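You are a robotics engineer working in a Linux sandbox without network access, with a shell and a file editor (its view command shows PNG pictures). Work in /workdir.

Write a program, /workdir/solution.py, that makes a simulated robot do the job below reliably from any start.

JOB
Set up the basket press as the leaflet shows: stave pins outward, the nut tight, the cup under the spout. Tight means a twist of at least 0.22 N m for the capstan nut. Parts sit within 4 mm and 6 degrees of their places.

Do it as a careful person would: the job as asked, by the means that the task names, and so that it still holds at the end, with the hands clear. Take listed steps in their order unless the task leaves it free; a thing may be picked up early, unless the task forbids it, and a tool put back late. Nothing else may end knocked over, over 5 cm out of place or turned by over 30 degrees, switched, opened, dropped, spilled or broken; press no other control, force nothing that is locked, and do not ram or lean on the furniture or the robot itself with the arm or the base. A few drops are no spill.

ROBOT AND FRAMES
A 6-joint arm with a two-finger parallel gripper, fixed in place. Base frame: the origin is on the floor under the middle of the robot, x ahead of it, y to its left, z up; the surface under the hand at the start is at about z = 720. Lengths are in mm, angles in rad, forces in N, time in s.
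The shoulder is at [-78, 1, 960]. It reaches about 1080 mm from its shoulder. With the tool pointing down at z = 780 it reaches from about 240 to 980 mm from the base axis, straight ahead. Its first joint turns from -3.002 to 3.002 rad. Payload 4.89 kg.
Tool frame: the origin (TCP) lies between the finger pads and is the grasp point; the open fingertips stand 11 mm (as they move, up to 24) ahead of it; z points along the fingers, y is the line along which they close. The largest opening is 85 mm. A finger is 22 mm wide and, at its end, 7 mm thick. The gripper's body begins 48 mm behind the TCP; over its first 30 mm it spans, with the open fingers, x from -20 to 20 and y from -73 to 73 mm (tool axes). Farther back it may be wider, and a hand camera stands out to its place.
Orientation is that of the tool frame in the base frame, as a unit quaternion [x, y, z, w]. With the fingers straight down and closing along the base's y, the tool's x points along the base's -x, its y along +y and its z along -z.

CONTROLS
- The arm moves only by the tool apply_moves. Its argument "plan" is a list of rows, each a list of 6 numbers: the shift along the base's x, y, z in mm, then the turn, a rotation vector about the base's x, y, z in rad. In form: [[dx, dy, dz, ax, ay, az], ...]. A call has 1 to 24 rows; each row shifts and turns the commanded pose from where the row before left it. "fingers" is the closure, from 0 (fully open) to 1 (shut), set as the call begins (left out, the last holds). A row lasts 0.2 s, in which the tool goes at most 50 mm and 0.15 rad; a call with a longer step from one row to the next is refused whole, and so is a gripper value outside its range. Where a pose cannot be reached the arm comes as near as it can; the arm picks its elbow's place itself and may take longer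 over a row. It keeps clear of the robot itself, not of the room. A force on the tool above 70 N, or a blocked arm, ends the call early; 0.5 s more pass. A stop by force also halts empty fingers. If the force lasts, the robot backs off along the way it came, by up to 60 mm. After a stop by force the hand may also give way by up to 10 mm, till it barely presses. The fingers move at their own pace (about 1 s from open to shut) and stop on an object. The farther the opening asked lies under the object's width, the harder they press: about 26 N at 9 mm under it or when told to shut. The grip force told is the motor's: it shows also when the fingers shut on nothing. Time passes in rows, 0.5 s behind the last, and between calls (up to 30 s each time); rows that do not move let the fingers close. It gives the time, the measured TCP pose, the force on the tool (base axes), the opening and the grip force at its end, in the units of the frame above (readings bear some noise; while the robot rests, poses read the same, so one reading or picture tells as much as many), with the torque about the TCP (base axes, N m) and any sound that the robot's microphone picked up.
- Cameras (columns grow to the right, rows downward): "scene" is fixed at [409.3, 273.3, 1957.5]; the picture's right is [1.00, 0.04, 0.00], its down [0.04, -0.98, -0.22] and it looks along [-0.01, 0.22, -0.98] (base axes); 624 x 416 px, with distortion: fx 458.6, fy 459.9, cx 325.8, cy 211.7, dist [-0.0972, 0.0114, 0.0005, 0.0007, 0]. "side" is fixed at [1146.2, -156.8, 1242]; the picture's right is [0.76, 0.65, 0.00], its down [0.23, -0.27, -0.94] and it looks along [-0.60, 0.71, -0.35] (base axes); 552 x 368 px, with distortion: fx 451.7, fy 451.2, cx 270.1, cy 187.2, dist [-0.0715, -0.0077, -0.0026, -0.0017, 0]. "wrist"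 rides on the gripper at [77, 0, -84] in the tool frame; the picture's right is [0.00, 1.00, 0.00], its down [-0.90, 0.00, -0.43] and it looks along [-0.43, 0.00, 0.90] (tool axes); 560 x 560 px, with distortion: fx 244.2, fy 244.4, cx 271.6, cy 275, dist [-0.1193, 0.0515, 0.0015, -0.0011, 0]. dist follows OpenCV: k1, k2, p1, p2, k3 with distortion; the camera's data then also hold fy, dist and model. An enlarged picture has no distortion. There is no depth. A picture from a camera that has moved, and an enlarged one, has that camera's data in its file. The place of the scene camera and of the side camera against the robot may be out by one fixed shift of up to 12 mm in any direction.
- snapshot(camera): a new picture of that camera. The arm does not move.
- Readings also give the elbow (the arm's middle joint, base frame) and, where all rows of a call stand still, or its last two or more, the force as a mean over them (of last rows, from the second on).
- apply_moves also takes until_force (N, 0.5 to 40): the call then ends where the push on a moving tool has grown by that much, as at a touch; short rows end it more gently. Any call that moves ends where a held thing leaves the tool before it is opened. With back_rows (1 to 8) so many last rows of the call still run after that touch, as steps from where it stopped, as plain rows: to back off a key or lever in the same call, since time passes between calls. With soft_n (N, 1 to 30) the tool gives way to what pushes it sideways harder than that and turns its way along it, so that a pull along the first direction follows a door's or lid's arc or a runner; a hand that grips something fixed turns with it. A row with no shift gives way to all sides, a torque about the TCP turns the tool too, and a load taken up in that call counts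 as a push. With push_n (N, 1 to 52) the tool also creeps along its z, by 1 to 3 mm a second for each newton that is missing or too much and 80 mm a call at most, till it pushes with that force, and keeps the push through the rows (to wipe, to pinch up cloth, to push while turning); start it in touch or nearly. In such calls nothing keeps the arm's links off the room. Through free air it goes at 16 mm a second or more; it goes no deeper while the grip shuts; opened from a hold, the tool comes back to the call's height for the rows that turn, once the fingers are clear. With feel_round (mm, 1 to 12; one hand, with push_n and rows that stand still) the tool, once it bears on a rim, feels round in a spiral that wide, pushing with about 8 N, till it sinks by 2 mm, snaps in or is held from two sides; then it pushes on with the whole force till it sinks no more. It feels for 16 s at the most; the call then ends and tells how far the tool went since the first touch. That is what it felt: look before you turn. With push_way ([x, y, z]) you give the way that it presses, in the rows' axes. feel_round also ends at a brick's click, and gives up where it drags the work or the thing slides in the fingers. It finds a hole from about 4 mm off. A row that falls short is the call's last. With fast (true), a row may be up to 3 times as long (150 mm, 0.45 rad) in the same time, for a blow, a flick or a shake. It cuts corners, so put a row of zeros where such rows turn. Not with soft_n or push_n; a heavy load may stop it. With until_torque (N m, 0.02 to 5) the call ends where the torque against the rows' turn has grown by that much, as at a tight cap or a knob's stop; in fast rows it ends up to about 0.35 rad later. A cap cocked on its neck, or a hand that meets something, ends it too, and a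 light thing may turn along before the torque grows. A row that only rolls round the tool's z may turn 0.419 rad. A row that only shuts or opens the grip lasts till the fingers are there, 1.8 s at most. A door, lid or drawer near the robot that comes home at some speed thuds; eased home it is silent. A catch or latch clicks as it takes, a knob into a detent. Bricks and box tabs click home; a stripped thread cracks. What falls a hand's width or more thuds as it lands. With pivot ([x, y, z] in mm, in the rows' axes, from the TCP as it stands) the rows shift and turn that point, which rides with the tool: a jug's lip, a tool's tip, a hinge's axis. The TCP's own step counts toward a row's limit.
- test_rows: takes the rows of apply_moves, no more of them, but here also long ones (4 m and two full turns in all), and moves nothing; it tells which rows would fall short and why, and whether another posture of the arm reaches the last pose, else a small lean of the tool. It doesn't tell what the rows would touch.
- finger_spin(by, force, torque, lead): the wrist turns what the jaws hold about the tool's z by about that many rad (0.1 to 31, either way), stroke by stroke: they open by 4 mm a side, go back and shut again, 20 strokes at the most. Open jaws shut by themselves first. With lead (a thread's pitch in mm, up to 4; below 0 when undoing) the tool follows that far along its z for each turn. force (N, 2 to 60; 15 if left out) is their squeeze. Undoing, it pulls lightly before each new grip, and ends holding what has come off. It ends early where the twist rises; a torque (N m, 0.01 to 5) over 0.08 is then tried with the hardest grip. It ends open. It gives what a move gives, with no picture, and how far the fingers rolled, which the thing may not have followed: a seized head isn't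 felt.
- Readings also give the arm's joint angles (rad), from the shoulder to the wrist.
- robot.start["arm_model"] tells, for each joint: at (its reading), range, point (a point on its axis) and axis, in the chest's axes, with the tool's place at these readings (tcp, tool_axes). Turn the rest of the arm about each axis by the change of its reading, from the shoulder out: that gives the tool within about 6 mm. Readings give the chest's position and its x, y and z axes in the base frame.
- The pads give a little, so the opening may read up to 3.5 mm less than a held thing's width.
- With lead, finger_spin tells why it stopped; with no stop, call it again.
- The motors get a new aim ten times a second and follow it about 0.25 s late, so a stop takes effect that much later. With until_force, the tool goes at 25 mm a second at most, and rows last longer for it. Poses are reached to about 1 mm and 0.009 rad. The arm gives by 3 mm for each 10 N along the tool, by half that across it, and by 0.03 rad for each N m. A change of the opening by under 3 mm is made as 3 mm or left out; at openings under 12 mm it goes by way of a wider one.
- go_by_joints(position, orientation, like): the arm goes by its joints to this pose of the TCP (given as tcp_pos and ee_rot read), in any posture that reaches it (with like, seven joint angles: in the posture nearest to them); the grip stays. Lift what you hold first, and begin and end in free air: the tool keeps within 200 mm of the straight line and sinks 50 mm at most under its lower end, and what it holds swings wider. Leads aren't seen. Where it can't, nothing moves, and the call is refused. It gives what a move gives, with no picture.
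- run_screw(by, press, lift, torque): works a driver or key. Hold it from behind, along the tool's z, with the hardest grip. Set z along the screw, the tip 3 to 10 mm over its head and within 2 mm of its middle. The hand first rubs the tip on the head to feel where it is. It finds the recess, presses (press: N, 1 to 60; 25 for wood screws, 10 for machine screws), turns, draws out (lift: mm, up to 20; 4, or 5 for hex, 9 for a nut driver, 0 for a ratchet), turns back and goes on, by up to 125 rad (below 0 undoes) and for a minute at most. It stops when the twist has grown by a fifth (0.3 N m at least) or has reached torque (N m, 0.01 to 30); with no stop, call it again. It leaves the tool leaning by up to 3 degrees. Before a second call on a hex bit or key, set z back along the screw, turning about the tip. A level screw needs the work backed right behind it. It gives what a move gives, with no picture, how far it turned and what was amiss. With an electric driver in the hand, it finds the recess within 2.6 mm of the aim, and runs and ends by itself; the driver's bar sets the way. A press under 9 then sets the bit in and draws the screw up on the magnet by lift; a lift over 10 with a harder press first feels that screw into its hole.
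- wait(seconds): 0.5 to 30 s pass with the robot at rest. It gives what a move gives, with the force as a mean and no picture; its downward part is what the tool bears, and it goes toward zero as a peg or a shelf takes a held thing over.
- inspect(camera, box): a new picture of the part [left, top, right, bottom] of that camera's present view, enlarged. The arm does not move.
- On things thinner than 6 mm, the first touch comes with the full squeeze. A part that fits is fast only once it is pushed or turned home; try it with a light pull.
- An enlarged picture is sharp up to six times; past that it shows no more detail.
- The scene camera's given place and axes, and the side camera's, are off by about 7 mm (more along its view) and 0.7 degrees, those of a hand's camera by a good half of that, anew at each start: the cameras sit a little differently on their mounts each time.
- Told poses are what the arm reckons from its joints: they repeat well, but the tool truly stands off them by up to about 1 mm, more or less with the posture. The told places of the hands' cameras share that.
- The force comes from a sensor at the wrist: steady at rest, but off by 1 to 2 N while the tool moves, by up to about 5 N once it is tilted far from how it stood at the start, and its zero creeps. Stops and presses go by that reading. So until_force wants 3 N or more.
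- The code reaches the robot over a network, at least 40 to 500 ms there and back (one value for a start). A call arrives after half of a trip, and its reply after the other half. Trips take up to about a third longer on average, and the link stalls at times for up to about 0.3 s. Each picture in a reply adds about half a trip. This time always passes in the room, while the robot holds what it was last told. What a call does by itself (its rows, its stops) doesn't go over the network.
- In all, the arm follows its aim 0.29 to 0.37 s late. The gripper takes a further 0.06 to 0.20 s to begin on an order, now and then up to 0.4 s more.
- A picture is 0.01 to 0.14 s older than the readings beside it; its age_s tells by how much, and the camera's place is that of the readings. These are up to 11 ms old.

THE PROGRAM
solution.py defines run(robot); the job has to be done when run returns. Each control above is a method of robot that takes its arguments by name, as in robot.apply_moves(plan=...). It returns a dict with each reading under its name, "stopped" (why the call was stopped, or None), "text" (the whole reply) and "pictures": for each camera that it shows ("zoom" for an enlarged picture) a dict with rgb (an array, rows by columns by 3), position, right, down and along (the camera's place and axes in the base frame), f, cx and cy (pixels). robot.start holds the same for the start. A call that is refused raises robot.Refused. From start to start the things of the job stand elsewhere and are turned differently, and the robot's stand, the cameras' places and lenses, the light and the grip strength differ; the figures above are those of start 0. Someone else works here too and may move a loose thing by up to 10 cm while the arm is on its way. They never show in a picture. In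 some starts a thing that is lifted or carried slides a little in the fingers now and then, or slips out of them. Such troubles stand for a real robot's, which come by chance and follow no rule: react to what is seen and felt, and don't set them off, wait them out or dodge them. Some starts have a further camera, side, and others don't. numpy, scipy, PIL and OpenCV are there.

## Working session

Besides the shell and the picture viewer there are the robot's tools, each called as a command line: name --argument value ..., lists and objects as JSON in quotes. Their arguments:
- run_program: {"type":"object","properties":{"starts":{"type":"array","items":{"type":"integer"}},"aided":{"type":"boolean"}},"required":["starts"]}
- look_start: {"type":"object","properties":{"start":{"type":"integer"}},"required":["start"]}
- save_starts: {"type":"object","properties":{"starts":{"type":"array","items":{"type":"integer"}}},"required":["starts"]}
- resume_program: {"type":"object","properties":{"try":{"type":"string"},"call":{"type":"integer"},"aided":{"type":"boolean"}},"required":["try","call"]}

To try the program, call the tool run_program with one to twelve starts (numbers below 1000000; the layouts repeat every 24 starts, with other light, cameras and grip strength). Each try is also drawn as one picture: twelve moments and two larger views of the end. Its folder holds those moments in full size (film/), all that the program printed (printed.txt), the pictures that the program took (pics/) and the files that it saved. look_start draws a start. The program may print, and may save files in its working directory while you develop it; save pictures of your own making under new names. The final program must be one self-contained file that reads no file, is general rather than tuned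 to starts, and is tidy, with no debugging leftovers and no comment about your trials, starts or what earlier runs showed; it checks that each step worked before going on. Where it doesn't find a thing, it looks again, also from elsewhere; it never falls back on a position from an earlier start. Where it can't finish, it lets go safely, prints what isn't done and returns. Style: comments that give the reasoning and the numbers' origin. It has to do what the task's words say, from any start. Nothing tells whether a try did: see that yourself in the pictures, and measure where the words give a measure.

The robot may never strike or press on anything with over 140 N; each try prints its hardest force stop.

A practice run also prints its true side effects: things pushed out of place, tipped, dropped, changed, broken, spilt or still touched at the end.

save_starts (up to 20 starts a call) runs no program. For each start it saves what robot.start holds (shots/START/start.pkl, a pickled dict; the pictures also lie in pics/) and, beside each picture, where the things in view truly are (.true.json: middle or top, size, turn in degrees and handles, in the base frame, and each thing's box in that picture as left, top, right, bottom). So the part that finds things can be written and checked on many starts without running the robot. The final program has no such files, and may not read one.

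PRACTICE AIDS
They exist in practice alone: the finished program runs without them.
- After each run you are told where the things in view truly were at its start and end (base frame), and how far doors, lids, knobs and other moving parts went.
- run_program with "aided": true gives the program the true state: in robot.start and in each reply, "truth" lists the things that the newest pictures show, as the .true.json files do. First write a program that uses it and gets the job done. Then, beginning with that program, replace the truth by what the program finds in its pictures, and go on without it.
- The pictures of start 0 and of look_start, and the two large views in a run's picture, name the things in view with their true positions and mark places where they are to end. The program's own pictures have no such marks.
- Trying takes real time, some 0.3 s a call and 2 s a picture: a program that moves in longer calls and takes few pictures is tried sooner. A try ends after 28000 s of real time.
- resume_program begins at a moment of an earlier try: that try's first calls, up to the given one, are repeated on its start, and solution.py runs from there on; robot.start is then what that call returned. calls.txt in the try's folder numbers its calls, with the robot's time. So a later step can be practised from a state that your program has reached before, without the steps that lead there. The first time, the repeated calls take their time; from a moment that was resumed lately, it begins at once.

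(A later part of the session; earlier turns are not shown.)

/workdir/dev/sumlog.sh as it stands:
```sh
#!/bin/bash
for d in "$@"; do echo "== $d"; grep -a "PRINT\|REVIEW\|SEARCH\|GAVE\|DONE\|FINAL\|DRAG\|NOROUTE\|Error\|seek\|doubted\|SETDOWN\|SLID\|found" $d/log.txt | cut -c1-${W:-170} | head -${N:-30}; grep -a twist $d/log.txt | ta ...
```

```bash
cd /workdir/runs
grep -a "STEP\|PICK" 019_start1/log.txt | sed -n '40,52p' | cut -c1-170; tail -8 019_start7/log.txt | cut -c1-300; sed -n '/\[ 326\]/,/\[ 490\]/p' 019_start7/log.txt | cut -c1-210
```

```text
[1336] PICK block [  27.99 -167.24   15.1 ] tilt 0 lean 0 pad [ 0.  0. 18.] w 25.8 41.8 call 495
[1379] STEP block call 511 t 912.3
[1718] PICK block [-189.12 -144.81   15.1 ] tilt 0 lean 0 pad [ 0.  0. 18.] w 25.8 41.8 call 511
[1760] STEP block call 528 t 970.5
[2097] PICK block [-189.52 -145.07   15.1 ] tilt 0 lean 0 pad [ 0.  0. 18.] w 25.8 41.8 call 528
[2144] STEP block call 545 t 1028.7
[2466] PICK block [-190.04 -144.79   15.1 ] tilt 0 lean 0 pad [ 0.  0. 18.] w 25.8 41.8 call 545
[2508] STEP block call 562 t 1086.7
[2817] PICK block [-189.35 -144.99   15.1 ] tilt 0 lean 0 pad [ 0.  0. 18.] w 25.8 41.8 call 562
[2861] STEP block call 579 t 1145.2
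[3186] PICK block [-190.09 -144.84   15.1 ] tilt 0 lean 0 pad [ 0.  0. 18.] w 25.8 41.8 call 579
[3230] STEP block call 596 t 1203.2
[3546] PICK block [-190.2  -144.86   15.1 ] tilt 0 lean 0 pad [ 0.  0. 18.] w 25.8 41.8 call 596
[1961]    press [ 0.13  0.05 -0.43]
[1963]    lower 3.5 F [-1.1 -1.   0.1]
[1965]      rows t=1781 5 None {'until_force': 4} -> [136.76   0.76  52.3 ] F [-0.9 -0.4  1.4] T [0.08, -0.05, -0.02] gap 54.0 stopped in row 5: touch
[1965]    lower 0.2 F [-0.9 -0.4  1.4]
[1970]    fit cup moved [ 0.95 -0.06  0.   -0.   -0.    3.96] score 0.72 v107
[1970] STEP final call 963 t 1786.0
[1997] FINAL True [('hoop', [-0.9, 0.8, 0.4, 0.0, 0.1, -0.2]), ('block', [0.1, 0.5, 0.2, 0.7, -0.4, 0.3]), ('block', [0.1, 0.7, -0.2, 0.3, 0.4, 1.0]), ('cup', [1.8, -1.3, 0.8, -0.5, -0.7, 2.7])]
[1997] DONE
[ 326]    seek stave [ -56.57 -115.12   14.21] tilt 82 score 0.63 v014
[ 326] STEP stave call 145 t 271.2
[ 332] PICK stave [ -56.57 -115.12   14.21] tilt 82 lean 12 pad [ 0.  9. 49.] w 34 50 call 145
[ 346]      rows t=294 3 0 {} -> [ -57.16 -119.87   36.1 ] F [-0.61 -0.77  1.33] T [0.15, -0.02, 0.03] gap 33.9 
[ 349]   SETDOWN [255.36 -29.66   5.  ] tilt 90 call 152
[ 356]    load ok [ 0.55 -0.    0.    0.   -0.01 -0.  ] v015
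[ 357]      rows t=304 1 None {'until_force': 4} -> [290.34   4.77  47.5 ] F [-0.6  0.1  0.1] T [-0.01, -0.07, -0.02] gap 33.9 stopped in row 1: touch
[ 357] PRINT Trying again: the hand met something on its way.
[ 360]    load ok [ 0.02 -0.    0.    0.   -0.01 -0.  ] v016
[ 360]   SETDOWN [255.36 -29.66   5.  ] tilt 90 call 157
[ 363]    load ok [-0.09 -0.    0.   -0.   -0.01 -0.  ] v017
[ 364]      rows t=308 1 None {'until_force': 4} -> [290.06   4.62  47.5 ] F [-0.8 -0.5  0.7] T [0.06, -0.11, -0.01] gap 33.9 stopped in row 1: touch
[ 364] PRINT Trying again: the hand met something on its way.
[ 366]    load ok [ 0.02 -0.    0.    0.   -0.01 -0.  ] v018
[ 366]   SETDOWN [255.36 -29.66   5.  ] tilt 90 call 162
[ 369]    load ok [-0.19 -0.    0.    0.   -0.02 -0.  ] v019
[ 371]      rows t=313 1 None {'until_force': 4} -> [290.41   5.12  47.  ] F [-0.6 -0.4 -0.3] T [0.08, -0.08, 0.01] gap 33.9 stopped in row 1: touch
[ 371] PRINT Trying again: the hand met something on its way.
[ 374]    load ok [-0.2  -0.    0.    0.   -0.03 -0.  ] v020
[ 374]   SETDOWN [255.36 -29.66   5.  ] tilt 90 call 167
[ 377]    load ok [ 0.17  0.   -0.    0.   -0.03  0.  ] v021
[ 380]      rows t=319 10 None {'until_force': 4} -> [289.92   3.78  46.  ] F [-0.8  0.2  1.1] T [0.09, -0.1, 0.02] gap 33.9 stopped in row 3: touch
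[ 380]    lower 18.6 F [-0.8  0.2  1.1]
[ 383] REVIEW [290.   5.   5.] call 174
[ 410]    seek stave [293.1    3.08  10.07] tilt 84 score 0.87 v022
[ 410] STEP stave call 188 t 350.2
[ 411] PICK stave [293.1    3.08  10.07] tilt 84 lean 39 pad [ 0.   -2.12 84.12] w 34 50 call 188
[ 427]      rows t=372 3 0 {} -> [259.24 -24.8   26.1 ] F [-0.33 -0.78  0.5 ] T [0.13, -0.08, 0.04] gap 33.9 
[ 430]   SETDOWN [290.   5.   0.] tilt 0 call 196
[ 435]      rows t=377 24 None {} -> [259.51  18.33 101.4 ] F [-0.9  0.4 -0.4] T [-0.08, -0.11, 0.04] gap 0.0 stopped in row 17: the held thing left the tool; the commanded pose is now the measured one
[ 435] PRINT Trying again: the stave has left the fingers.
[ 435] REVIEW [292.58   5.37  71.09] call 197
[ 466]    seek stave [311.48  14.92  10.05] tilt 83 score 0.79 v023
[ 466] STEP stave call 212 t 406.9
[ 467] PICK stave [311.48  14.92  10.05] tilt 83 lean 38 pad [ 0.   -2.12 84.12] w 34 50 call 212
[ 479]      rows t=427 3 0 {} -> [270.89  30.43  27.1 ] F [-1.47  1.49 -1.86] T [-0.23, 0.02, 0.16] gap 33.9 
[ 481]   SETDOWN [290.  20.   0.] tilt 0 call 219
[ 484]      rows t=430 24 None {} -> [271.88  31.28  77.6 ] F [-1.9  1.8 -2.7] T [-0.3, -0.01, 0.21] gap 0.0 stopped in row 5: the held thing left the tool; the commanded pose is now the measured one
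[ 484] PRINT Trying again: the stave has left the fingers.
[ 484] REVIEW [311.64  13.75  60.56] call 220
[ 512]    seek stave [309.79  15.05  10.29] tilt 83 score 0.79 v024
[ 512] STEP stave call 235 t 459.5
[ 514] PICK stave [309.79  15.05  10.29] tilt 83 lean 38 pad [ 0.   -2.12 84.12] w 34 50 call 235
[ 525]      rows t=479 3 0 {} -> [270.47  31.28  26.9 ] F [-1.53  1.85 -2.24] T [-0.31, 0.05, 0.2] gap 33.9 
[ 528]   SETDOWN [290.  20.   0.] tilt 0 call 242
[ 538]    load ok [-0.37  0.    0.    0.    0.45  0.08] v025
[ 543]      rows t=494 13 None {'until_force': 4} -> [287.86  31.14  94.1 ] F [-2.9  2.5 -0.9] T [-0.18, -0.12, 0.11] gap 33.9 stopped in row 11: touch
[ 543]    lower 0.9 F [-2.9  2.5 -0.9]
[ 546] REVIEW [290.  20.  49.] call 250
[ 570]    seek stave [290.15  20.42  49.  ] tilt 0 score 0.84 v026
[ 570] STEP stave call 264 t 521.1
[ 571] PICK stave [290.15  20.42  49.  ] tilt 0 lean 22 pad [ 0.  0. 85.] w 10 26 call 264
[ 578]    fit stave moved [ 0.26  0.04  0.   -0.    0.   -0.06] score 0.91 v027
[ 583]      rows t=542 3 0 {} -> [295.36  21.95  99.1 ] F [-0.55 -0.18  0.6 ] T [0.02, -0.03, -0.01] gap 10.1 
[ 585]   INSERT [  0.  -67.1  72. ] 180 call 272
[ 594]    load ok [ 0.   -0.3  -0.    0.02  0.    0.01] v028
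[ 600]    load ok [ 0.    0.35 -0.    0.13 -0.    0.04] v029
[ 601]    press [0.19 0.35 0.17]
[ 604]    lower 21.4 F [-0.4  0.1  0.7]
[ 607]      rows t=559 14 None {'until_force': 4} -> [  5.83 -67.17 171.  ] F [0.4 0.  0.8] T [0.02, 0.1, 0.03] gap 10.1 stopped in row 14: touch
[ 607]    lower -0.3 F [0.4 0.  0.8]
[ 612]    fit stave moved [-0.29 -0.09  0.    0.    0.    0.07] score 0.73 v030
[ 612] STEP stave call 286 t 564.2
[ 613] PICK stave [-135.71  -71.47   49.  ] tilt 0 lean 22 pad [ 0.  0. 85.] w 10 26 call 286
[ 617]    fit stave moved [ 0.03 -0.28  0.    0.    0.   -0.01] score 0.80 v031
[ 622]      rows t=579 3 0 {} -> [-138.49  -77.19   99.2 ] F [-0.1  -0.2   0.71] T [0.04, 0.0, -0.02] gap 10.1 
[ 625]   INSERT [-39.44  54.29  72.  ] 36 call 294
[ 630]    load ok [-0.    0.55 -0.01 -0.36 -0.    0.14] v032
[ 636]    load ok [-0.   -0.96 -0.01 -0.2  -0.    0.13] v033
[ 637]    press [-0.02 -0.24  0.05]
[ 639]    lower 20.7 F [-0.6  0.   0.7]
[ 642]      rows t=595 13 None {'until_force': 4} -> [-44.84  50.33 171.  ] F [-0.4  0.3  0.4] T [-0.04, -0.03, 0.03] gap 10.1 stopped in row 13: touch
[ 642]    lower -0.2 F [-0.4  0.3  0.4]
[ 646]    fit stave moved [ 0.05  0.24  0.   -0.   -0.    0.02] score 0.57 v034
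[ 646] STEP stave call 308 t 600.1
[ 647] PICK stave [-245.3  -190.04   49.  ] tilt 0 lean 22 pad [ 0.  0. 85.] w 10 26 call 308
[ 651]    fit stave moved [ 0.08  0.03  0.    0.   -0.    0.35] score 0.88 v035
[ 656]      rows t=616 3 0 {} -> [-239.57 -190.07   98.6 ] F [ 0.03 -0.36  0.58] T [0.06, 0.05, 0.01] gap 10.1 
[ 659]   INSERT [ 0.  67.1 72. ] 0 call 316
[ 666]    load ok [-0.    0.17 -0.   -0.27  0.   -0.02] v036
[ 672]    load SLID [ 0.07  0.01 -1.79  0.23  0.43 -0.04] v037
[ 672]    press [0.   0.05 0.02]
[ 675]    lower 21.6 F [-0.3 -0.5  0.6]
[ 678]      rows t=634 14 None {'until_force': 4} -> [  4.86  66.83 172.8 ] F [0.1 0.3 1.1] T [-0.06, 0.04, 0.0] gap 10.1 stopped in row 13: touch
[ 678]    lower 0.4 F [0.1 0.3 1.1]
[ 682]    fit stave moved [-0.35 -0.02  0.    0.    0.    0.18] score 0.77 v038
[ 682] STEP stave call 330 t 638.3
[ 683] PICK stave [-411.85  -68.51   49.  ] tilt 0 lean 23 pad [ 0.  0. 85.] w 10 26 call 330
[ 687]    fit stave moved [-0.45  0.18  0.    0.   -0.    0.23] score 0.86 v039
[ 692]      rows t=652 3 0 {} -> [-407.12  -68.58   98.3 ] F [-0.16 -0.67  0.94] T [0.07, 0.04, 0.04] gap 10.1 
[ 694]   INSERT [ 63.82 -20.74  72.  ] -108 call 338
[ 709]    load SLID [-0.41 -0.63 -3.38 -0.27  0.48  0.16] v040
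[ 715]    load ok [-0.   -0.48 -0.   -0.02  0.   -0.04] v041
[ 716]    press [-0.03 -0.    0.45]
[ 718]    lower 21.1 F [-0.3 -0.5  0.8]
[ 722]      rows t=677 14 None {'until_force': 4} -> [ 62.81 -25.71 173.5 ] F [ 1.  -0.4  1.4] T [0.1, 0.07, -0.04] gap 10.1 stopped in row 14: touch
[ 722]    lower -0.7 F [ 1.  -0.4  1.4]
[ 726]    fit stave moved [ 0.13  0.09  0.    0.    0.   -0.34] score 0.63 v042
[ 726] STEP stave call 354 t 682.4
[ 726] PICK stave [-317.55  221.22   49.  ] tilt 0 lean 22 pad [ 0.  0. 85.] w 10 26 call 354
[ 730]    fit stave moved [ 0.02  0.55 -0.   -0.    0.    1.43] score 0.78 v043
[ 735]      rows t=696 3 0 {} -> [-313.31  217.69   98.2 ] F [ 0.35 -0.96  0.97] T [0.19, 0.15, 0.08] gap 10.1 
[ 737]   INSERT [-63.82 -20.74  72.  ] 108 call 362
[ 744]    load ok [-0.    0.52  0.    0.04  0.    0.3 ] v044
[ 750]    load ok [-0.    0.04 -0.   -0.    0.    0.07] v045
[ 750]    press [ 0.17 -0.21 -0.08]
[ 753]    lower 21.1 F [-0.5 -1.5  0.4]
[ 756]      rows t=714 14 None {'until_force': 4} -> [-61.79 -25.61 170.4 ] F [ 0.1 -2.1  1.6] T [0.25, 0.07, 0.09] gap 10.1 stopped in row 14: touch
[ 756]    lower 0.3 F [ 0.1 -2.1  1.6]
[ 761]    fit stave moved [ 0.12 -0.12  0.    0.   -0.   -0.43] score 0.64 v046
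[ 761] STEP stave call 376 t 718.5
[ 762] PICK stave [ 28.29 182.59  49.  ] tilt 0 lean 15 pad [ 0.  0. 85.] w 10 26 call 376
[ 765]    fit stave moved [ 0.5   0.4  -0.   -0.    0.    0.18] score 0.82 v047
[ 770]      rows t=731 3 0 {} -> [ 29.22 179.48  99.1 ] F [ 0.18 -0.95  0.83] T [0.17, 0.11, 0.02] gap 10.1 
[ 773]   INSERT [ 39.44 -54.29  72.  ] -144 call 384
[ 780]    load ok [-0.   -1.08  0.01 -0.37  0.   -0.14] v048
[ 786]    load ok [-0.   -0.26  0.   -0.12  0.   -0.04] v049
[ 787]    press [-0.16  0.38  0.19]
[ 789]    lower 21.2 F [-1.2  0.2 -0.7]
[ 792]      rows t=749 14 None {'until_force': 4} -> [ 42.31 -52.45 171.3 ] F [-0.9 -0.3  0.6] T [0.04, -0.11, -0.02] gap 10.1 stopped in row 14: touch
[ 792]    lower 0.0 F [-0.9 -0.3  0.6]
[ 797]    fit stave moved [ 0.46 -0.18  0.   -0.   -0.    0.78] score 0.67 v050
[ 797] STEP stave call 398 t 753.9
[ 798] PICK stave [-63.52 163.38  49.  ] tilt 0 lean 15 pad [ 0.  0. 85.] w 10 26 call 398
[ 802]    fit stave moved [ 0.38  0.46 -0.   -0.   -0.   -0.52] score 0.85 v051
[ 808]      rows t=768 3 0 {} -> [-63.97 167.99  99.4 ] F [-1.38  1.13 -1.02] T [-0.12, -0.19, 0.01] gap 10.1 
[ 810]   INSERT [39.44 54.29 72.  ] -36 call 406
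[ 818]    load ok [-0.   -0.63  0.   -0.59  0.   -0.17] v052
[ 823]    load ok [ 0.   -0.3  -0.   -0.23 -0.    0.19] v053
[ 824]    press [-0.05 -0.22  0.11]
[ 827]    lower 20.9 F [-0.4 -0.7  0.7]
[ 830]      rows t=786 13 None {'until_force': 4} -> [ 43.05  51.14 171.4 ] F [-0.1 -1.   1.3] T [0.14, -0.02, 0.03] gap 10.1 stopped in row 13: touch
[ 830]    lower -0.1 F [-0.1 -1.   1.3]
[ 834]    fit stave moved [ 0.27  0.34  0.   -0.    0.    0.02] score 0.75 v054
[ 834] STEP stave call 420 t 791.0
[ 835] PICK stave [-497.89    8.61   49.  ] tilt 0 lean 7 pad [ 0.  0. 65.] w 34 50 call 420
[ 840]    fit stave moved [ 0.18  0.44  0.   -0.    0.    1.67] score 0.62 v055
[ 845]      rows t=808 3 0 {} -> [-496.53    7.34   78.6 ] F [-0.59 -0.86  0.28] T [0.09, -0.08, 0.02] gap 33.9 
[ 848]   SETDOWN [-385. -145.    0.] tilt 0 call 429
[ 854]    load ok [ 0.74 -0.    0.   -0.   -0.2  -0.11] v056
[ 858]      rows t=818 14 None {'until_force': 4} -> [-385.39 -146.57   78.5 ] F [-0.4  0.1  0.6] T [0.01, -0.1, 0.01] gap 33.9 stopped in row 13: touch
[ 858]    lower -0.1 F [-0.4  0.1  0.6]
[ 862]    fit stave moved [  -0.09    0.47    0.     -0.     -0.   -179.55] score 0.79 v057
[ 862] STEP stave call 437 t 822.7
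[ 862] PICK stave [-385.27 -145.4    49.  ] tilt 0 lean 22 pad [ 0.  0. 85.] w 10 26 call 437
[ 866]    fit stave moved [-0.    0.07  0.    0.   -0.   -1.71] score 0.87 v058
[ 872]      rows t=836 3 0 {} -> [-381.85 -149.82   98.9 ] F [-0.45 -1.48  1.06] T [0.21, 0.01, 0.06] gap 10.1 
[ 874]   INSERT [-39.44 -54.29  72.  ] 144 call 445
[ 884]    load ok [-0.    0.33  0.    0.02 -0.    0.16] v059
[ 889]    load ok [ 0.    0.2   0.    0.49 -0.   -0.1 ] v060
[ 890]    press [-0.07  0.36  0.02]
[ 893]    lower 21.2 F [-2.   1.3 -1.5]
[ 894]      rows t=854 14 None {'until_force': 4} -> [-44.03 -50.29 189.  ] F [-1.5  1.6 -1.1] T [-0.22, -0.12, 0.1] gap 10.1 stopped in row 4: touch
[ 894]    lower 18.1 F [-1.5  1.6 -1.1]
[ 897]    lower 20.8 F [-2.2  0.9 -2.2]
[ 899]      rows t=859 13 None {'until_force': 4} -> [-45.44 -50.29 188.8 ] F [-1.9  1.1 -1.6] T [-0.2, -0.15, 0.11] gap 10.1 stopped in row 4: touch
[ 899]    lower 17.9 F [-1.9  1.1 -1.6]
[ 902]    lower 20.8 F [-2.4  1.2 -2. ]
[ 906]      rows t=866 13 None {'until_force': 4} -> [-43.6  -51.28 171.1 ] F [-2.5  1.6 -0.7] T [-0.24, -0.14, 0.13] gap 10.1 stopped in row 13: touch
[ 906]    lower 0.2 F [-2.5  1.6 -0.7]
[ 911]    fit stave moved [ 0.12 -0.36  0.    0.   -0.   -0.52] score 0.82 v061
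[ 911] STEP stave call 468 t 870.5
[ 912] PICK stave [-378.03  268.02   49.  ] tilt 0 lean 45 pad [ 0.  0. 65.] w 34 50 call 468
[ 916]    fit stave moved [   0.38    1.82    0.      0.     -0.   -175.69] score 0.75 v062
[ 916] PRINT Trying again: the stave needs another grip.
[ 916] STEP stave call 470 t 876.9
[ 917] PICK stave [-377.92  266.16   49.  ] tilt 0 lean 37 pad [ 0.  0. 65.] w 34 50 call 470
[ 920]    fit stave moved [ 0.35  0.77  0.    0.    0.   -1.74] score 0.77 v063
[ 926]      rows t=889 3 0 {} -> [-374.99  258.82   75.7 ] F [ 0.51 -1.86  2.06] T [0.29, 0.24, 0.08] gap 34.4 
[ 928]   SETDOWN [-385. -145.    0.] tilt 0 call 478
[ 935]    load ok [ 0.91  0.    0.    0.   -0.11  0.05] v064
[ 940]      rows t=900 13 None {'until_force': 4} -> [-378.32 -139.49   75.6 ] F [-1.4  0.9 -0.1] T [-0.07, -0.14, -0.12] gap 34.4 stopped in row 12: touch
[ 940]    lower -0.1 F [-1.4  0.9 -0.1]
[ 944]    fit stave moved [-0.22  0.15  0.    0.   -0.    0.17] score 0.80 v065
[ 944] STEP stave call 486 t 905.0
[ 944] PICK stave [-384.95 -145.27   49.  ] tilt 0 lean 23 pad [ 0.  0. 85.] w 10 26 call 486
[ 948]    fit stave moved [ 0.27  0.17  0.   -0.    0.   -3.23] score 0.86 v066
[ 953]      rows t=919 3 0 {} -> [-381.92 -149.18   98.  ] F [-0.03 -1.29  1.39] T [0.23, 0.11, 0.08] gap 10.1 
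[ 955]   INSERT [-63.82  20.74  72.  ] 72 call 494
[ 962]    load ok [ 0.    0.78  0.    0.08 -0.   -0.  ] v067
[ 968]    load ok [-0.   -0.31 -0.   -0.13  0.    0.14] v068
[ 969]    press [ 0.2  -0.19  0.01]
[ 972]    lower 20.6 F [-0.3 -1.   0.8]
[ 975]      rows t=937 13 None {'until_force': 4} -> [-65.12  16.03 169.9 ] F [ 0.  -1.1  1.3] T [0.2, 0.0, 0.03] gap 10.1 stopped in row 13: touch
[ 975]    lower -0.1 F [ 0.  -1.1  1.3]
[ 980]    fit stave moved [ 0.2   0.18  0.    0.   -0.   -0.17] score 0.67 v069
[ 980] STEP hoop call 508 t 941.6
[ 981] PICK hoop [505.31  -0.56   9.1 ] tilt 0 lean 0 pad [91.  0. 12.] w 12.4 28.4 call 508
[ 985]    fit hoop moved [ 0.28 -0.35  0.    0.    0.    0.45] score 0.64 v070
[ 991]      rows t=956 3 0 {} -> [416.77  21.5   26.4 ] F [-1.39  0.86  0.22] T [-0.1, -0.15, 0.03] gap 14.0 
[ 994]   INSERT [  0.    0.  144.2] 0 call 516
[1011]    load ok [-0.   -0.18 -0.    0.5  -0.   -0.19] v071
[1022]    load ok [ 0.   -0.22  0.    0.34  0.    0.12] v072
[1024]    press [ 0.15 -0.05  0.07]
[1027]    lower 28.5 F [-0.9  0.3 -2.7]
[1032]      rows t=979 17 None {'until_force': 4} -> [ 90.73   0.67 171.1 ] F [-0.3  0.1 -2.2] T [-0.16, 0.05, -0.01] gap 14.0 stopped in row 17: touch
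[1032]    lower 0.7 F [-0.3  0.1 -2.2]
[1036]    fit hoop moved [-0.89  1.12  0.    0.    0.   -0.06] score 0.72 v073
[1036] STEP plate call 530 t 984.2
[1042] PICK plate [ 464.81 -185.69   14.05] tilt 0 lean 15 pad [-20.78  28.15  26.9 ] w 15.5 31.5 call 530
[1049]    fit plate moved [ 0.57  0.11  0.    0.   -0.   -0.21] score 0.85 v074
[1054]      rows t=1002 3 0 {} -> [ 482.89 -202.35   41.3 ] F [-0.12 -0.5   0.72] T [0.09, 0.01, 0.0] gap 0.0 
[1058] PRINT Trying again: the fingers closed to 0.0 mm on the plate.
[1058] REVIEW [ 464.32 -185.18   14.05] call 539
[1087]    seek plate [ 512.23 -163.44   14.05] tilt 0 score 0.80 v075
[1087] STEP plate call 554 t 1037.0
[1090] PICK plate [ 301.99 -139.4    14.05] tilt 0 lean 15 pad [-20.78  28.15  26.9 ] w 15.5 31.5 call 554
[1098]    fit plate moved [ 0.63  0.11  0.   -0.   -0.    0.23] score 0.85 v076
[1105]      rows t=1058 3 0 {} -> [ 277.8  -133.41   40.9 ] F [-1.16  0.46 -0.28] T [-0.03, -0.18, 0.05] gap 16.0 
[1108]   INSERT [  0.   0. 140.] 180 call 562
[1120]    load ok [ 0.02 -0.24 -0.1   0.19 -0.    0.04] v077
[1127]    load ok [ 0.08  0.15 -0.02  0.03  0.    0.15] v078
[1128]    press [-0.04  0.22 -0.11]
[1131]    lower 6.7 F [-0.9 -0.4 -0.1]
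[1133]      rows t=1079 6 None {'until_force': 4} -> [ 25.19 -27.99 180.8 ] F [-0.4 -0.7  0.2] T [0.13, -0.04, 0.01] gap 16.0 stopped in row 6: touch
[1133]    lower -0.0 F [-0.4 -0.7  0.2]
[1138]    fit plate moved [ 0.88 -0.84  0.   -0.   -0.   -0.31] score 0.82 v079
[1138] STEP plate call 577 t 1083.4
[1140] PICK plate [ 512.23 -163.44   14.05] tilt 0 lean 15 pad [-20.78  28.15  26.9 ] w 15.5 31.5 call 577
[1145]    fit plate moved [ 0.21 -0.07  0.    0.   -0.    0.07] score 0.84 v080
[1151]      rows t=1098 3 0 {} -> [ 525.87 -183.95   41.  ] F [-0.17 -1.42  0.87] T [0.16, -0.04, 0.06] gap 16.0 
[1153]   INSERT [  0.   0. 140.] 0 call 585
[1158]      rows t=1104 24 None {} -> [285.25   8.44  77.7 ] F [-1.1 -0.3  0.3] T [0.02, -0.16, -0.01] gap 0.0 stopped in row 16: the held thing left the tool; the commanded pose is now the measured one
[1158] PRINT Trying again: the plate has left the fingers.
[1158] REVIEW [290.43  26.41  46.1 ] call 586
[1187]    seek plate [334.25 -23.7   14.05] tilt 0 score 0.81 v081
[1187] STEP plate call 600 t 1130.2
[1190] PICK plate [334.25 -23.7   14.05] tilt 0 lean 15 pad [-20.78  28.15  26.9 ] w 15.5 31.5 call 600
[1196]    fit plate moved [ 0.55 -0.05  0.    0.   -0.   -0.02] score 0.83 v082
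[1202]      rows t=1148 3 0 {} -> [333.14 -48.47  40.9 ] F [-0.46 -0.85  0.83] T [0.17, -0.05, 0.03] gap 16.0 
[1205]   INSERT [  0.   0. 140.] 0 call 608
[1214]    load SLID [-1.88  0.09 -9.16 -0.24  0.52 -0.14] v083
[1221]    load ok [ 0.11 -0.12  0.11 -0.22 -0.    0.22] v084
[1222]    press [-0.26 -0.2   0.  ]
[1224]    lower 6.6 F [-0.7  0.6 -1.1]
[1227]      rows t=1166 6 None {'until_force': 4} -> [-23.55  27.93 189.8 ] F [-1.2  0.3 -1. ] T [-0.06, -0.13, 0.03] gap 16.0 stopped in row 6: touch
[1227]    lower 0.0 F [-1.2  0.3 -1. ]
[1231]    fit plate moved [-1.24  0.05  0.   -0.    0.   -0.22] score 0.85 v085
[1231] STEP block call 622 t 1170.6
[1237] PICK block [ 138.99 -168.25   15.1 ] tilt 0 lean 7 pad [-28.   0.  18.] w 25.8 41.8 call 622
[1244]    fit block moved [ 0.9   0.29 -0.    0.    0.    0.05] score 0.87 v086
[1250]      rows t=1189 3 0 {} -> [ 124.03 -192.5    32.6 ] F [-1.03 -0.3   0.6 ] T [0.04, -0.14, 0.01] gap 26.0 
[1252]   INSERT [-22.   0. 168.] 90 call 630
[1263]    load ok [ 0.    0.53  0.    0.02 -0.   -0.03] v087
[1269]    load ok [-0.    0.33 -0.    0.    0.    0.02] v088
[1271]    press [0.11 0.18 0.05]
[1273]    lower 5.7 F [-0.4 -0.5 -0.1]
[1275]      rows t=1208 6 None {'until_force': 4} -> [-20.98 -28.78 200.4 ] F [-0.9  0.   0.6] T [0.07, -0.06, 0.01] gap 26.0 stopped in row 6: touch
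[1275]    lower -0.2 F [-0.9  0.   0.6]
[1280]    fit block moved [ 1.06 -0.4   0.    0.   -0.   -0.05] score 0.63 v089
[1280] STEP block call 645 t 1213.3
[1286] PICK block [  -3.97 -182.57   15.1 ] tilt 0 lean 15 pad [-22.   0.  18.] w 25.8 41.8 call 645
[1291]    fit block moved [ 0.84  0.14 -0.    0.    0.    0.02] score 0.86 v090
[1297]      rows t=1229 3 0 {} -> [ -19.23 -202.02   31.4 ] F [-0.82 -0.48  0.55] T [0.1, -0.1, 0.02] gap 26.0 
[1300]   INSERT [ 22.   0. 168.] 90 call 653
[1310]    load ok [ 0.    0.5  -0.   -0.02  0.   -0.19] v091
[1316]    load ok [ 0.   -0.18 -0.   -0.15 -0.   -0.05] v092
[1317]    press [ 0.19 -0.09  0.03]
[1319]    lower 6.7 F [-0.3 -0.9  0.6]
[1322]      rows t=1248 6 None {'until_force': 4} -> [ 22.64 -25.3  199.5 ] F [-0.7 -0.6  1.2] T [0.13, -0.06, 0.03] gap 26.0 stopped in row 6: touch
[1322]    lower 0.1 F [-0.7 -0.6  1.2]
[1326]    fit block moved [ 1.19  0.05  0.   -0.   -0.    0.25] score 0.60 v093
[1326] STEP disc call 668 t 1253.3
[1327] PICK disc [-507.57  103.88   10.  ] tilt 0 lean 22 pad [ 0.81 -0.81 22.77] w 31 47 call 668
[1331]    fit disc moved [ 0.1  -0.27  0.    0.    0.   -3.46] score 0.71 v094
[1337]      rows t=1268 3 0 {} -> [-502.99   99.33   35.2 ] F [-0.4  -1.52  1.59] T [0.26, 0.04, 0.07] gap 30.0 
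[1340]   INSERT [  0.   0. 198.] -30 call 676
[1344]      rows t=1273 24 None {} -> [-288.48  190.62   73.1 ] F [-0.1 -0.9  1. ] T [0.13, 0.07, 0.02] gap 0.0 stopped in row 14: the held thing left the tool; the commanded pose is now the measured one
[1344] PRINT Trying again: the disc has left the fingers.
[1344] REVIEW [-291.82  195.84   47.9 ] call 677
[1363]    seek disc [-366.28  179.92   10.  ] tilt 0 score 0.72 v095
[1363] STEP disc call 691 t 1288.4
[1363] PICK disc [-366.28  179.92   10.  ] tilt 0 lean 15 pad [-0.75  0.2  22.9 ] w 31 47 call 691
[1368]    fit disc moved [ 0.75  0.18  0.   -0.    0.   -6.43] score 0.70 v096
[1374]      rows t=1304 3 0 {} -> [-365.13  176.45   36.4 ] F [-0.43 -0.29  1.62] T [0.05, -0.04, 0.0] gap 28.3 
[1376]   INSERT [  0.   0. 198.] 105 call 699
[1387]    load ok [ 0.21  0.77  0.    0.13 -0.03  0.  ] v097
[1392]    load ok [-0.04 -0.16  0.    0.02 -0.01 -0.02] v098
[1393]    press [-0.    0.28 -0.05]
[1395]    lower 39.6 F [-1.  -0.7 -0.9]
[1403]      rows t=1324 23 None {'until_force': 4} -> [  0.15  -3.67 234.4 ] F [-0.4 -0.5 -1.1] T [0.09, -0.03, 0.0] gap 28.3 stopped in row 23: touch
[1403]    lower 0.0 F [-0.4 -0.5 -1.1]
[1407]    fit disc moved [ 0.5   0.52  0.   -0.   -0.   -6.77] score 0.53 v099
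[1407] STEP nut call 713 t 1328.5
[1408] PICK nut [-429.89   25.     13.5 ] tilt 0 lean 0 pad [ 0.  0. 21.] w 32 48 call 713
[1414]    fit nut moved [-0.04  0.39 -0.    0.    0.    0.07] score 0.69 v100
[1420]      rows t=1346 3 0 {} -> [-430.63   24.75   35.2 ] F [-1.22 -0.33  0.32] T [-0.02, -0.04, 0.01] gap 31.9 
[1422]   INSERT [  0.   0. 217.] 60 call 722
[1433]    load ok [-0.    0.75 -0.   -0.06 -0.    0.23] v101
[1437]    load ok [-0.   -0.19 -0.   -0.09  0.    0.14] v102
[1438]    press [-0.14  0.08 -0.09]
[1440]    lower 20.4 F [-1.2  0.2 -1.9]
[1442]      rows t=1363 13 None {'until_force': 4} -> [  0.57  -0.14 262.3 ] F [-1.8 -0.3 -1.7] T [-0.01, -0.21, 0.0] gap 31.9 stopped in row 7: touch
[1442]    lower 10.2 F [-1.8 -0.3 -1.7]
[1447]    fit nut moved [-0.04  0.06  0.    0.    0.   -0.23] score 0.62 v103
[1447] STEP screw call 736 t 1367.7
[1454]    twist -0.010 gap 44.5
[1456]      rows t=1380 3 0 {} -> [  0.5   -0.21 262.3 ] F [-1.85  0.02  0.46] T [-0.01, -0.1, -0.01] gap 29.7 
[1464]      rows t=1386 24 None {'until_torque': 0.13} -> [  0.64  -0.21 261.1 ] F [-1.14 -0.52  2.51] T [0.04, -0.2, 0.03] gap 29.7 
[1472]      rows t=1391 24 None {'until_torque': 0.13} -> [  0.57  -0.14 260.9 ] F [-1.01  0.01  3.2 ] T [-0.05, -0.12, 0.02] gap 29.7 
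[1472]    stroke False [   0.16    0.37  225.88    0.      0.   -120.25]
[1488]    twist 0.010 gap 44.0
[1490]      rows t=1411 3 0 {} -> [  0.22   0.64 260.4 ] F [-1.89 -1.9   0.3 ] T [0.0, -0.09, 0.01] gap 29.7 
[1497]      rows t=1417 24 None {'until_torque': 0.13} -> [  0.79  -0.77 259.7 ] F [-4.89  0.62  0.02] T [-0.09, -0.31, 0.04] gap 29.7 
[1497]    stroke False [ -0.05   0.19 224.97   0.     0.   -48.14]
[1511]    twist 0.003 gap 44.0
[1513]      rows t=1437 3 0 {} -> [  0.36  -0.07 259.5 ] F [-1.17  0.26  0.31] T [0.03, -0.18, 0.0] gap 29.7 
[1521]      rows t=1442 24 None {'until_torque': 0.13} -> [  0.57  -0.28 258.4 ] F [-5.3   1.43  0.46] T [-0.02, -0.12, 0.04] gap 29.7 
[1521]    stroke False [ -0.25   0.   223.96   0.     0.   -47.77]
[1535]    twist 0.010 gap 44.0
[1537]      rows t=1462 3 0 {} -> [  0.43   0.14 259.  ] F [-1.71 -1.4   0.44] T [-0.07, -0.12, 0.0] gap 29.7 
[1546]      rows t=1468 24 None {'until_torque': 0.13} -> [  0.64  -0.35 258.1 ] F [-4.9   0.03  0.23] T [-0.08, -0.21, 0.04] gap 29.7 
[1546]    stroke False [ -0.07  -0.08 223.37   0.     0.   -48.29]
[1559]    twist 0.005 gap 44.0
[1561]      rows t=1488 3 0 {} -> [  0.5    0.36 258.4 ] F [-1.29  0.17  0.36] T [0.0, -0.16, 0.01] gap 29.7 
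[1569]      rows t=1494 24 None {'until_torque': 0.13} -> [  0.71  -0.42 257.4 ] F [-5.03  0.07 -0.03] T [-0.06, -0.2, 0.03] gap 29.7 
[1569]    stroke False [ -0.26  -0.18 222.66   0.     0.   -47.66]
[1581]    twist 0.013 gap 44.0
[1583]      rows t=1514 3 0 {} -> [  0.22   0.07 258.  ] F [-2.02 -2.    0.4 ] T [-0.14, -0.09, -0.01] gap 29.7 
[1591]      rows t=1519 24 None {'until_torque': 0.13} -> [  0.71  -0.42 257.  ] F [-5.1  -2.14  0.16] T [0.06, -0.15, 0.02] gap 29.7 
[1591]    stroke False [ -0.04  -0.03 221.6    0.     0.   -47.68]
[1605]    twist 0.013 gap 44.0
[1607]      rows t=1540 3 0 {} -> [  0.36   0.22 256.  ] F [-1.14 -0.43  0.7 ] T [0.05, -0.08, 0.01] gap 29.7 
[1615]      rows t=1545 24 None {'until_torque': 0.13} -> [  0.64  -0.49 255.1 ] F [-4.67  0.56  0.4 ] T [-0.04, -0.19, 0.02] gap 29.7 
[1615]    stroke False [ -0.23   0.34 220.61   0.     0.   -47.85]
[1628]    twist -0.003 gap 44.0
[1630]      rows t=1565 3 0 {} -> [  0.15   0.99 256.1 ] F [-1.86 -2.19  0.73] T [0.05, -0.11, 0.0] gap 29.7 
[1639]      rows t=1571 24 None {'until_torque': 0.13} -> [  1.07  -1.06 255.4 ] F [-9.08  0.78  0.71] T [0.08, -0.15, 0.03] gap 29.7 
[1639]    stroke False [ -0.26   0.02 219.85   0.     0.   -48.44]
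[1652]    twist -0.003 gap 44.0
[1654]      rows t=1591 3 0 {} -> [ -0.06   0.64 255.3 ] F [-1.48 -1.2   0.33] T [0.04, -0.03, 0.01] gap 29.7 
[1663]      rows t=1597 24 None {'until_torque': 0.13} -> [  0.71  -0.84 254.4 ] F [-6.62 -0.15  1.4 ] T [0.39, -0.14, -0.05] gap 29.7 
[1663]    stroke False [ -0.12   0.1  219.2    0.     0.   -47.97]
[1678]    twist 0.003 gap 44.0
[1680]      rows t=1617 3 0 {} -> [  0.22   0.22 254.2 ] F [-1.34 -0.78  0.59] T [-0.08, -0.19, -0.03] gap 29.7 
[1689]      rows t=1623 24 None {'until_torque': 0.13} -> [  0.93   0.07 253.8 ] F [-4.59 -2.56  0.71] T [-0.12, -0.42, 0.01] gap 29.7 
[1699]      rows t=1629 24 None {'until_torque': 0.13} -> [  0.79  -0.49 253.5 ] F [-5.14  0.13  0.49] T [-0.11, 0.14, -0.04] gap 29.7 
[1699]    stroke False [  0.07   0.05 218.51   0.     0.   -47.66]
[1712]    twist 0.003 gap 44.0
[1714]      rows t=1649 3 0 {} -> [  0.29   0.71 253.3 ] F [-1.44 -1.44  0.12] T [-0.33, -0.09, 0.0] gap 29.7 
[1724]      rows t=1655 24 None {'until_torque': 0.13} -> [  1.35   0.07 252.7 ] F [-5.7  -2.56  0.66] T [-0.03, -0.2, 0.04] gap 29.7 
[1734]      rows t=1660 24 None {'until_torque': 0.13} -> [  0.86  -0.56 252.6 ] F [-8.07  1.41  0.34] T [0.26, 0.06, -0.04] gap 29.7 
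[1734]    stroke False [ -0.18   0.09 217.21   0.     0.   -48.2 ]
[1748]    twist -0.018 gap 44.0
[1750]      rows t=1680 3 0 {} -> [  0.57   0.   252.5 ] F [-1.91 -1.55  0.47] T [0.26, -0.17, -0.01] gap 29.7 
[1758]      rows t=1685 24 None {'until_torque': 0.13} -> [  0.64  -0.07 252.2 ] F [-0.7 -1.2  0.5] T [0.14, 0.14, -0.18] gap 29.7 stopped in row 17: the torque grew by the amount asked; the commanded pose is n
[1782]    twist 0.175 gap 29.7
[1800]    twist 0.152 gap 29.7
[1816]    twist 0.188 gap 29.7
[1834]    twist 0.205 gap 29.7
[1851]    twist 0.230 gap 29.7
[1868]    twist 0.250 gap 29.7
[1886]    twist 0.260 gap 29.7
[1907]    twist 0.300 gap 29.7
[1925]    twist 0.392 gap 29.7
[1925]    stroke True [  0.1   -0.19 217.09   0.     0.   -48.33]
[1929] STEP cup call 941 t 1749.0
[1932] PICK cup [115.79 165.91  20.9 ] tilt 0 lean 22 pad [ 0.  0. 30.] w 54.5 70.5 call 941
[1938]    fit cup moved [-0.79  0.69  0.    0.    0.   -5.55] score 0.73 v104
[1944]      rows t=1765 3 0 {} -> [115.92 163.24  40.5 ] F [ 0.37 -1.08  2.77] T [0.23, 0.16, 0.01] gap 54.0 
[1947]   INSERT [132.7   0.   12. ] 75 call 949
[1952]    load ok [ 0.21  0.06  0.    0.04 -0.15 -0.03] v105
[1960]    load ok [-0.05 -0.01  0.   -0.    0.02  0.01] v106
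[1961]    press [ 0.13  0.05 -0.43]
[1963]    lower 3.5 F [-1.1 -1.   0.1]
[1965]      rows t=1781 5 None {'until_force': 4} -> [136.76   0.76  52.3 ] F [-0.9 -0.4  1.4] T [0.08, -0.05, -0.02] gap 54.0 stopped in row 5: touch
[1965]    lower 0.2 F [-0.9 -0.4  1.4]
[1970]    fit cup moved [ 0.95 -0.06  0.   -0.   -0.    3.96] score 0.72 v107
[1970] STEP final call 963 t 1786.0
[1997] FINAL True [('hoop', [-0.9, 0.8, 0.4, 0.0, 0.1, -0.2]), ('block', [0.1, 0.5, 0.2, 0.7, -0.4, 0.3]), ('block', [0.1, 0.7, -0.2, 0.3, 0.4, 1.0]), ('cup', [1.8, -1.3, 0.8, -0.5, -0.7, 2.7])]
[1997] DONE
```

```bash
cd /workdir; ls; ls dev dev/src; wc -l dev/src/*.py solution.py
```

```text
dev
mont.py
pics
runs
shots
solution.py
start0
dev:
build.py
core.py
dd.py
drops
e1.py
e10.py
e2.py
e3.py
e4.py
e5.py
e6.py
e7.py
e8.py
e9.py
gt.pkl
hd.py
hooks.py
lib0.py
lint.py
m1.pkl
m1.py
m2.py
m3.pkl
m3.py
m4.py
m5.py
m6.py
m7.py
m8.py
src
src_011
sumlog.sh
sv.py
t1.py
t10.py
t11.py
t12.py
t13.py
t14.py
t15.py
t16.py
t17.py
t18.py
t19.py
t2.py
t20.py
t21.py
t3.py
t4.py
t5.py
t6.py
t7.py
t8.py
t9.py
vis0.py

dev/src:
00_head.py
10_geom.py
20_models.py
30_arm.py
40_vision.py
45_find.py
47_hunt.py
50_plan.py
60_job.py
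    35 dev/src/00_head.py
   165 dev/src/10_geom.py
   130 dev/src/20_models.py
   147 dev/src/30_arm.py
   287 dev/src/40_vision.py
   197 dev/src/45_find.py
   165 dev/src/47_hunt.py
   463 dev/src/50_plan.py
   557 dev/src/60_job.py
  2244 solution.py
  4390 total
```

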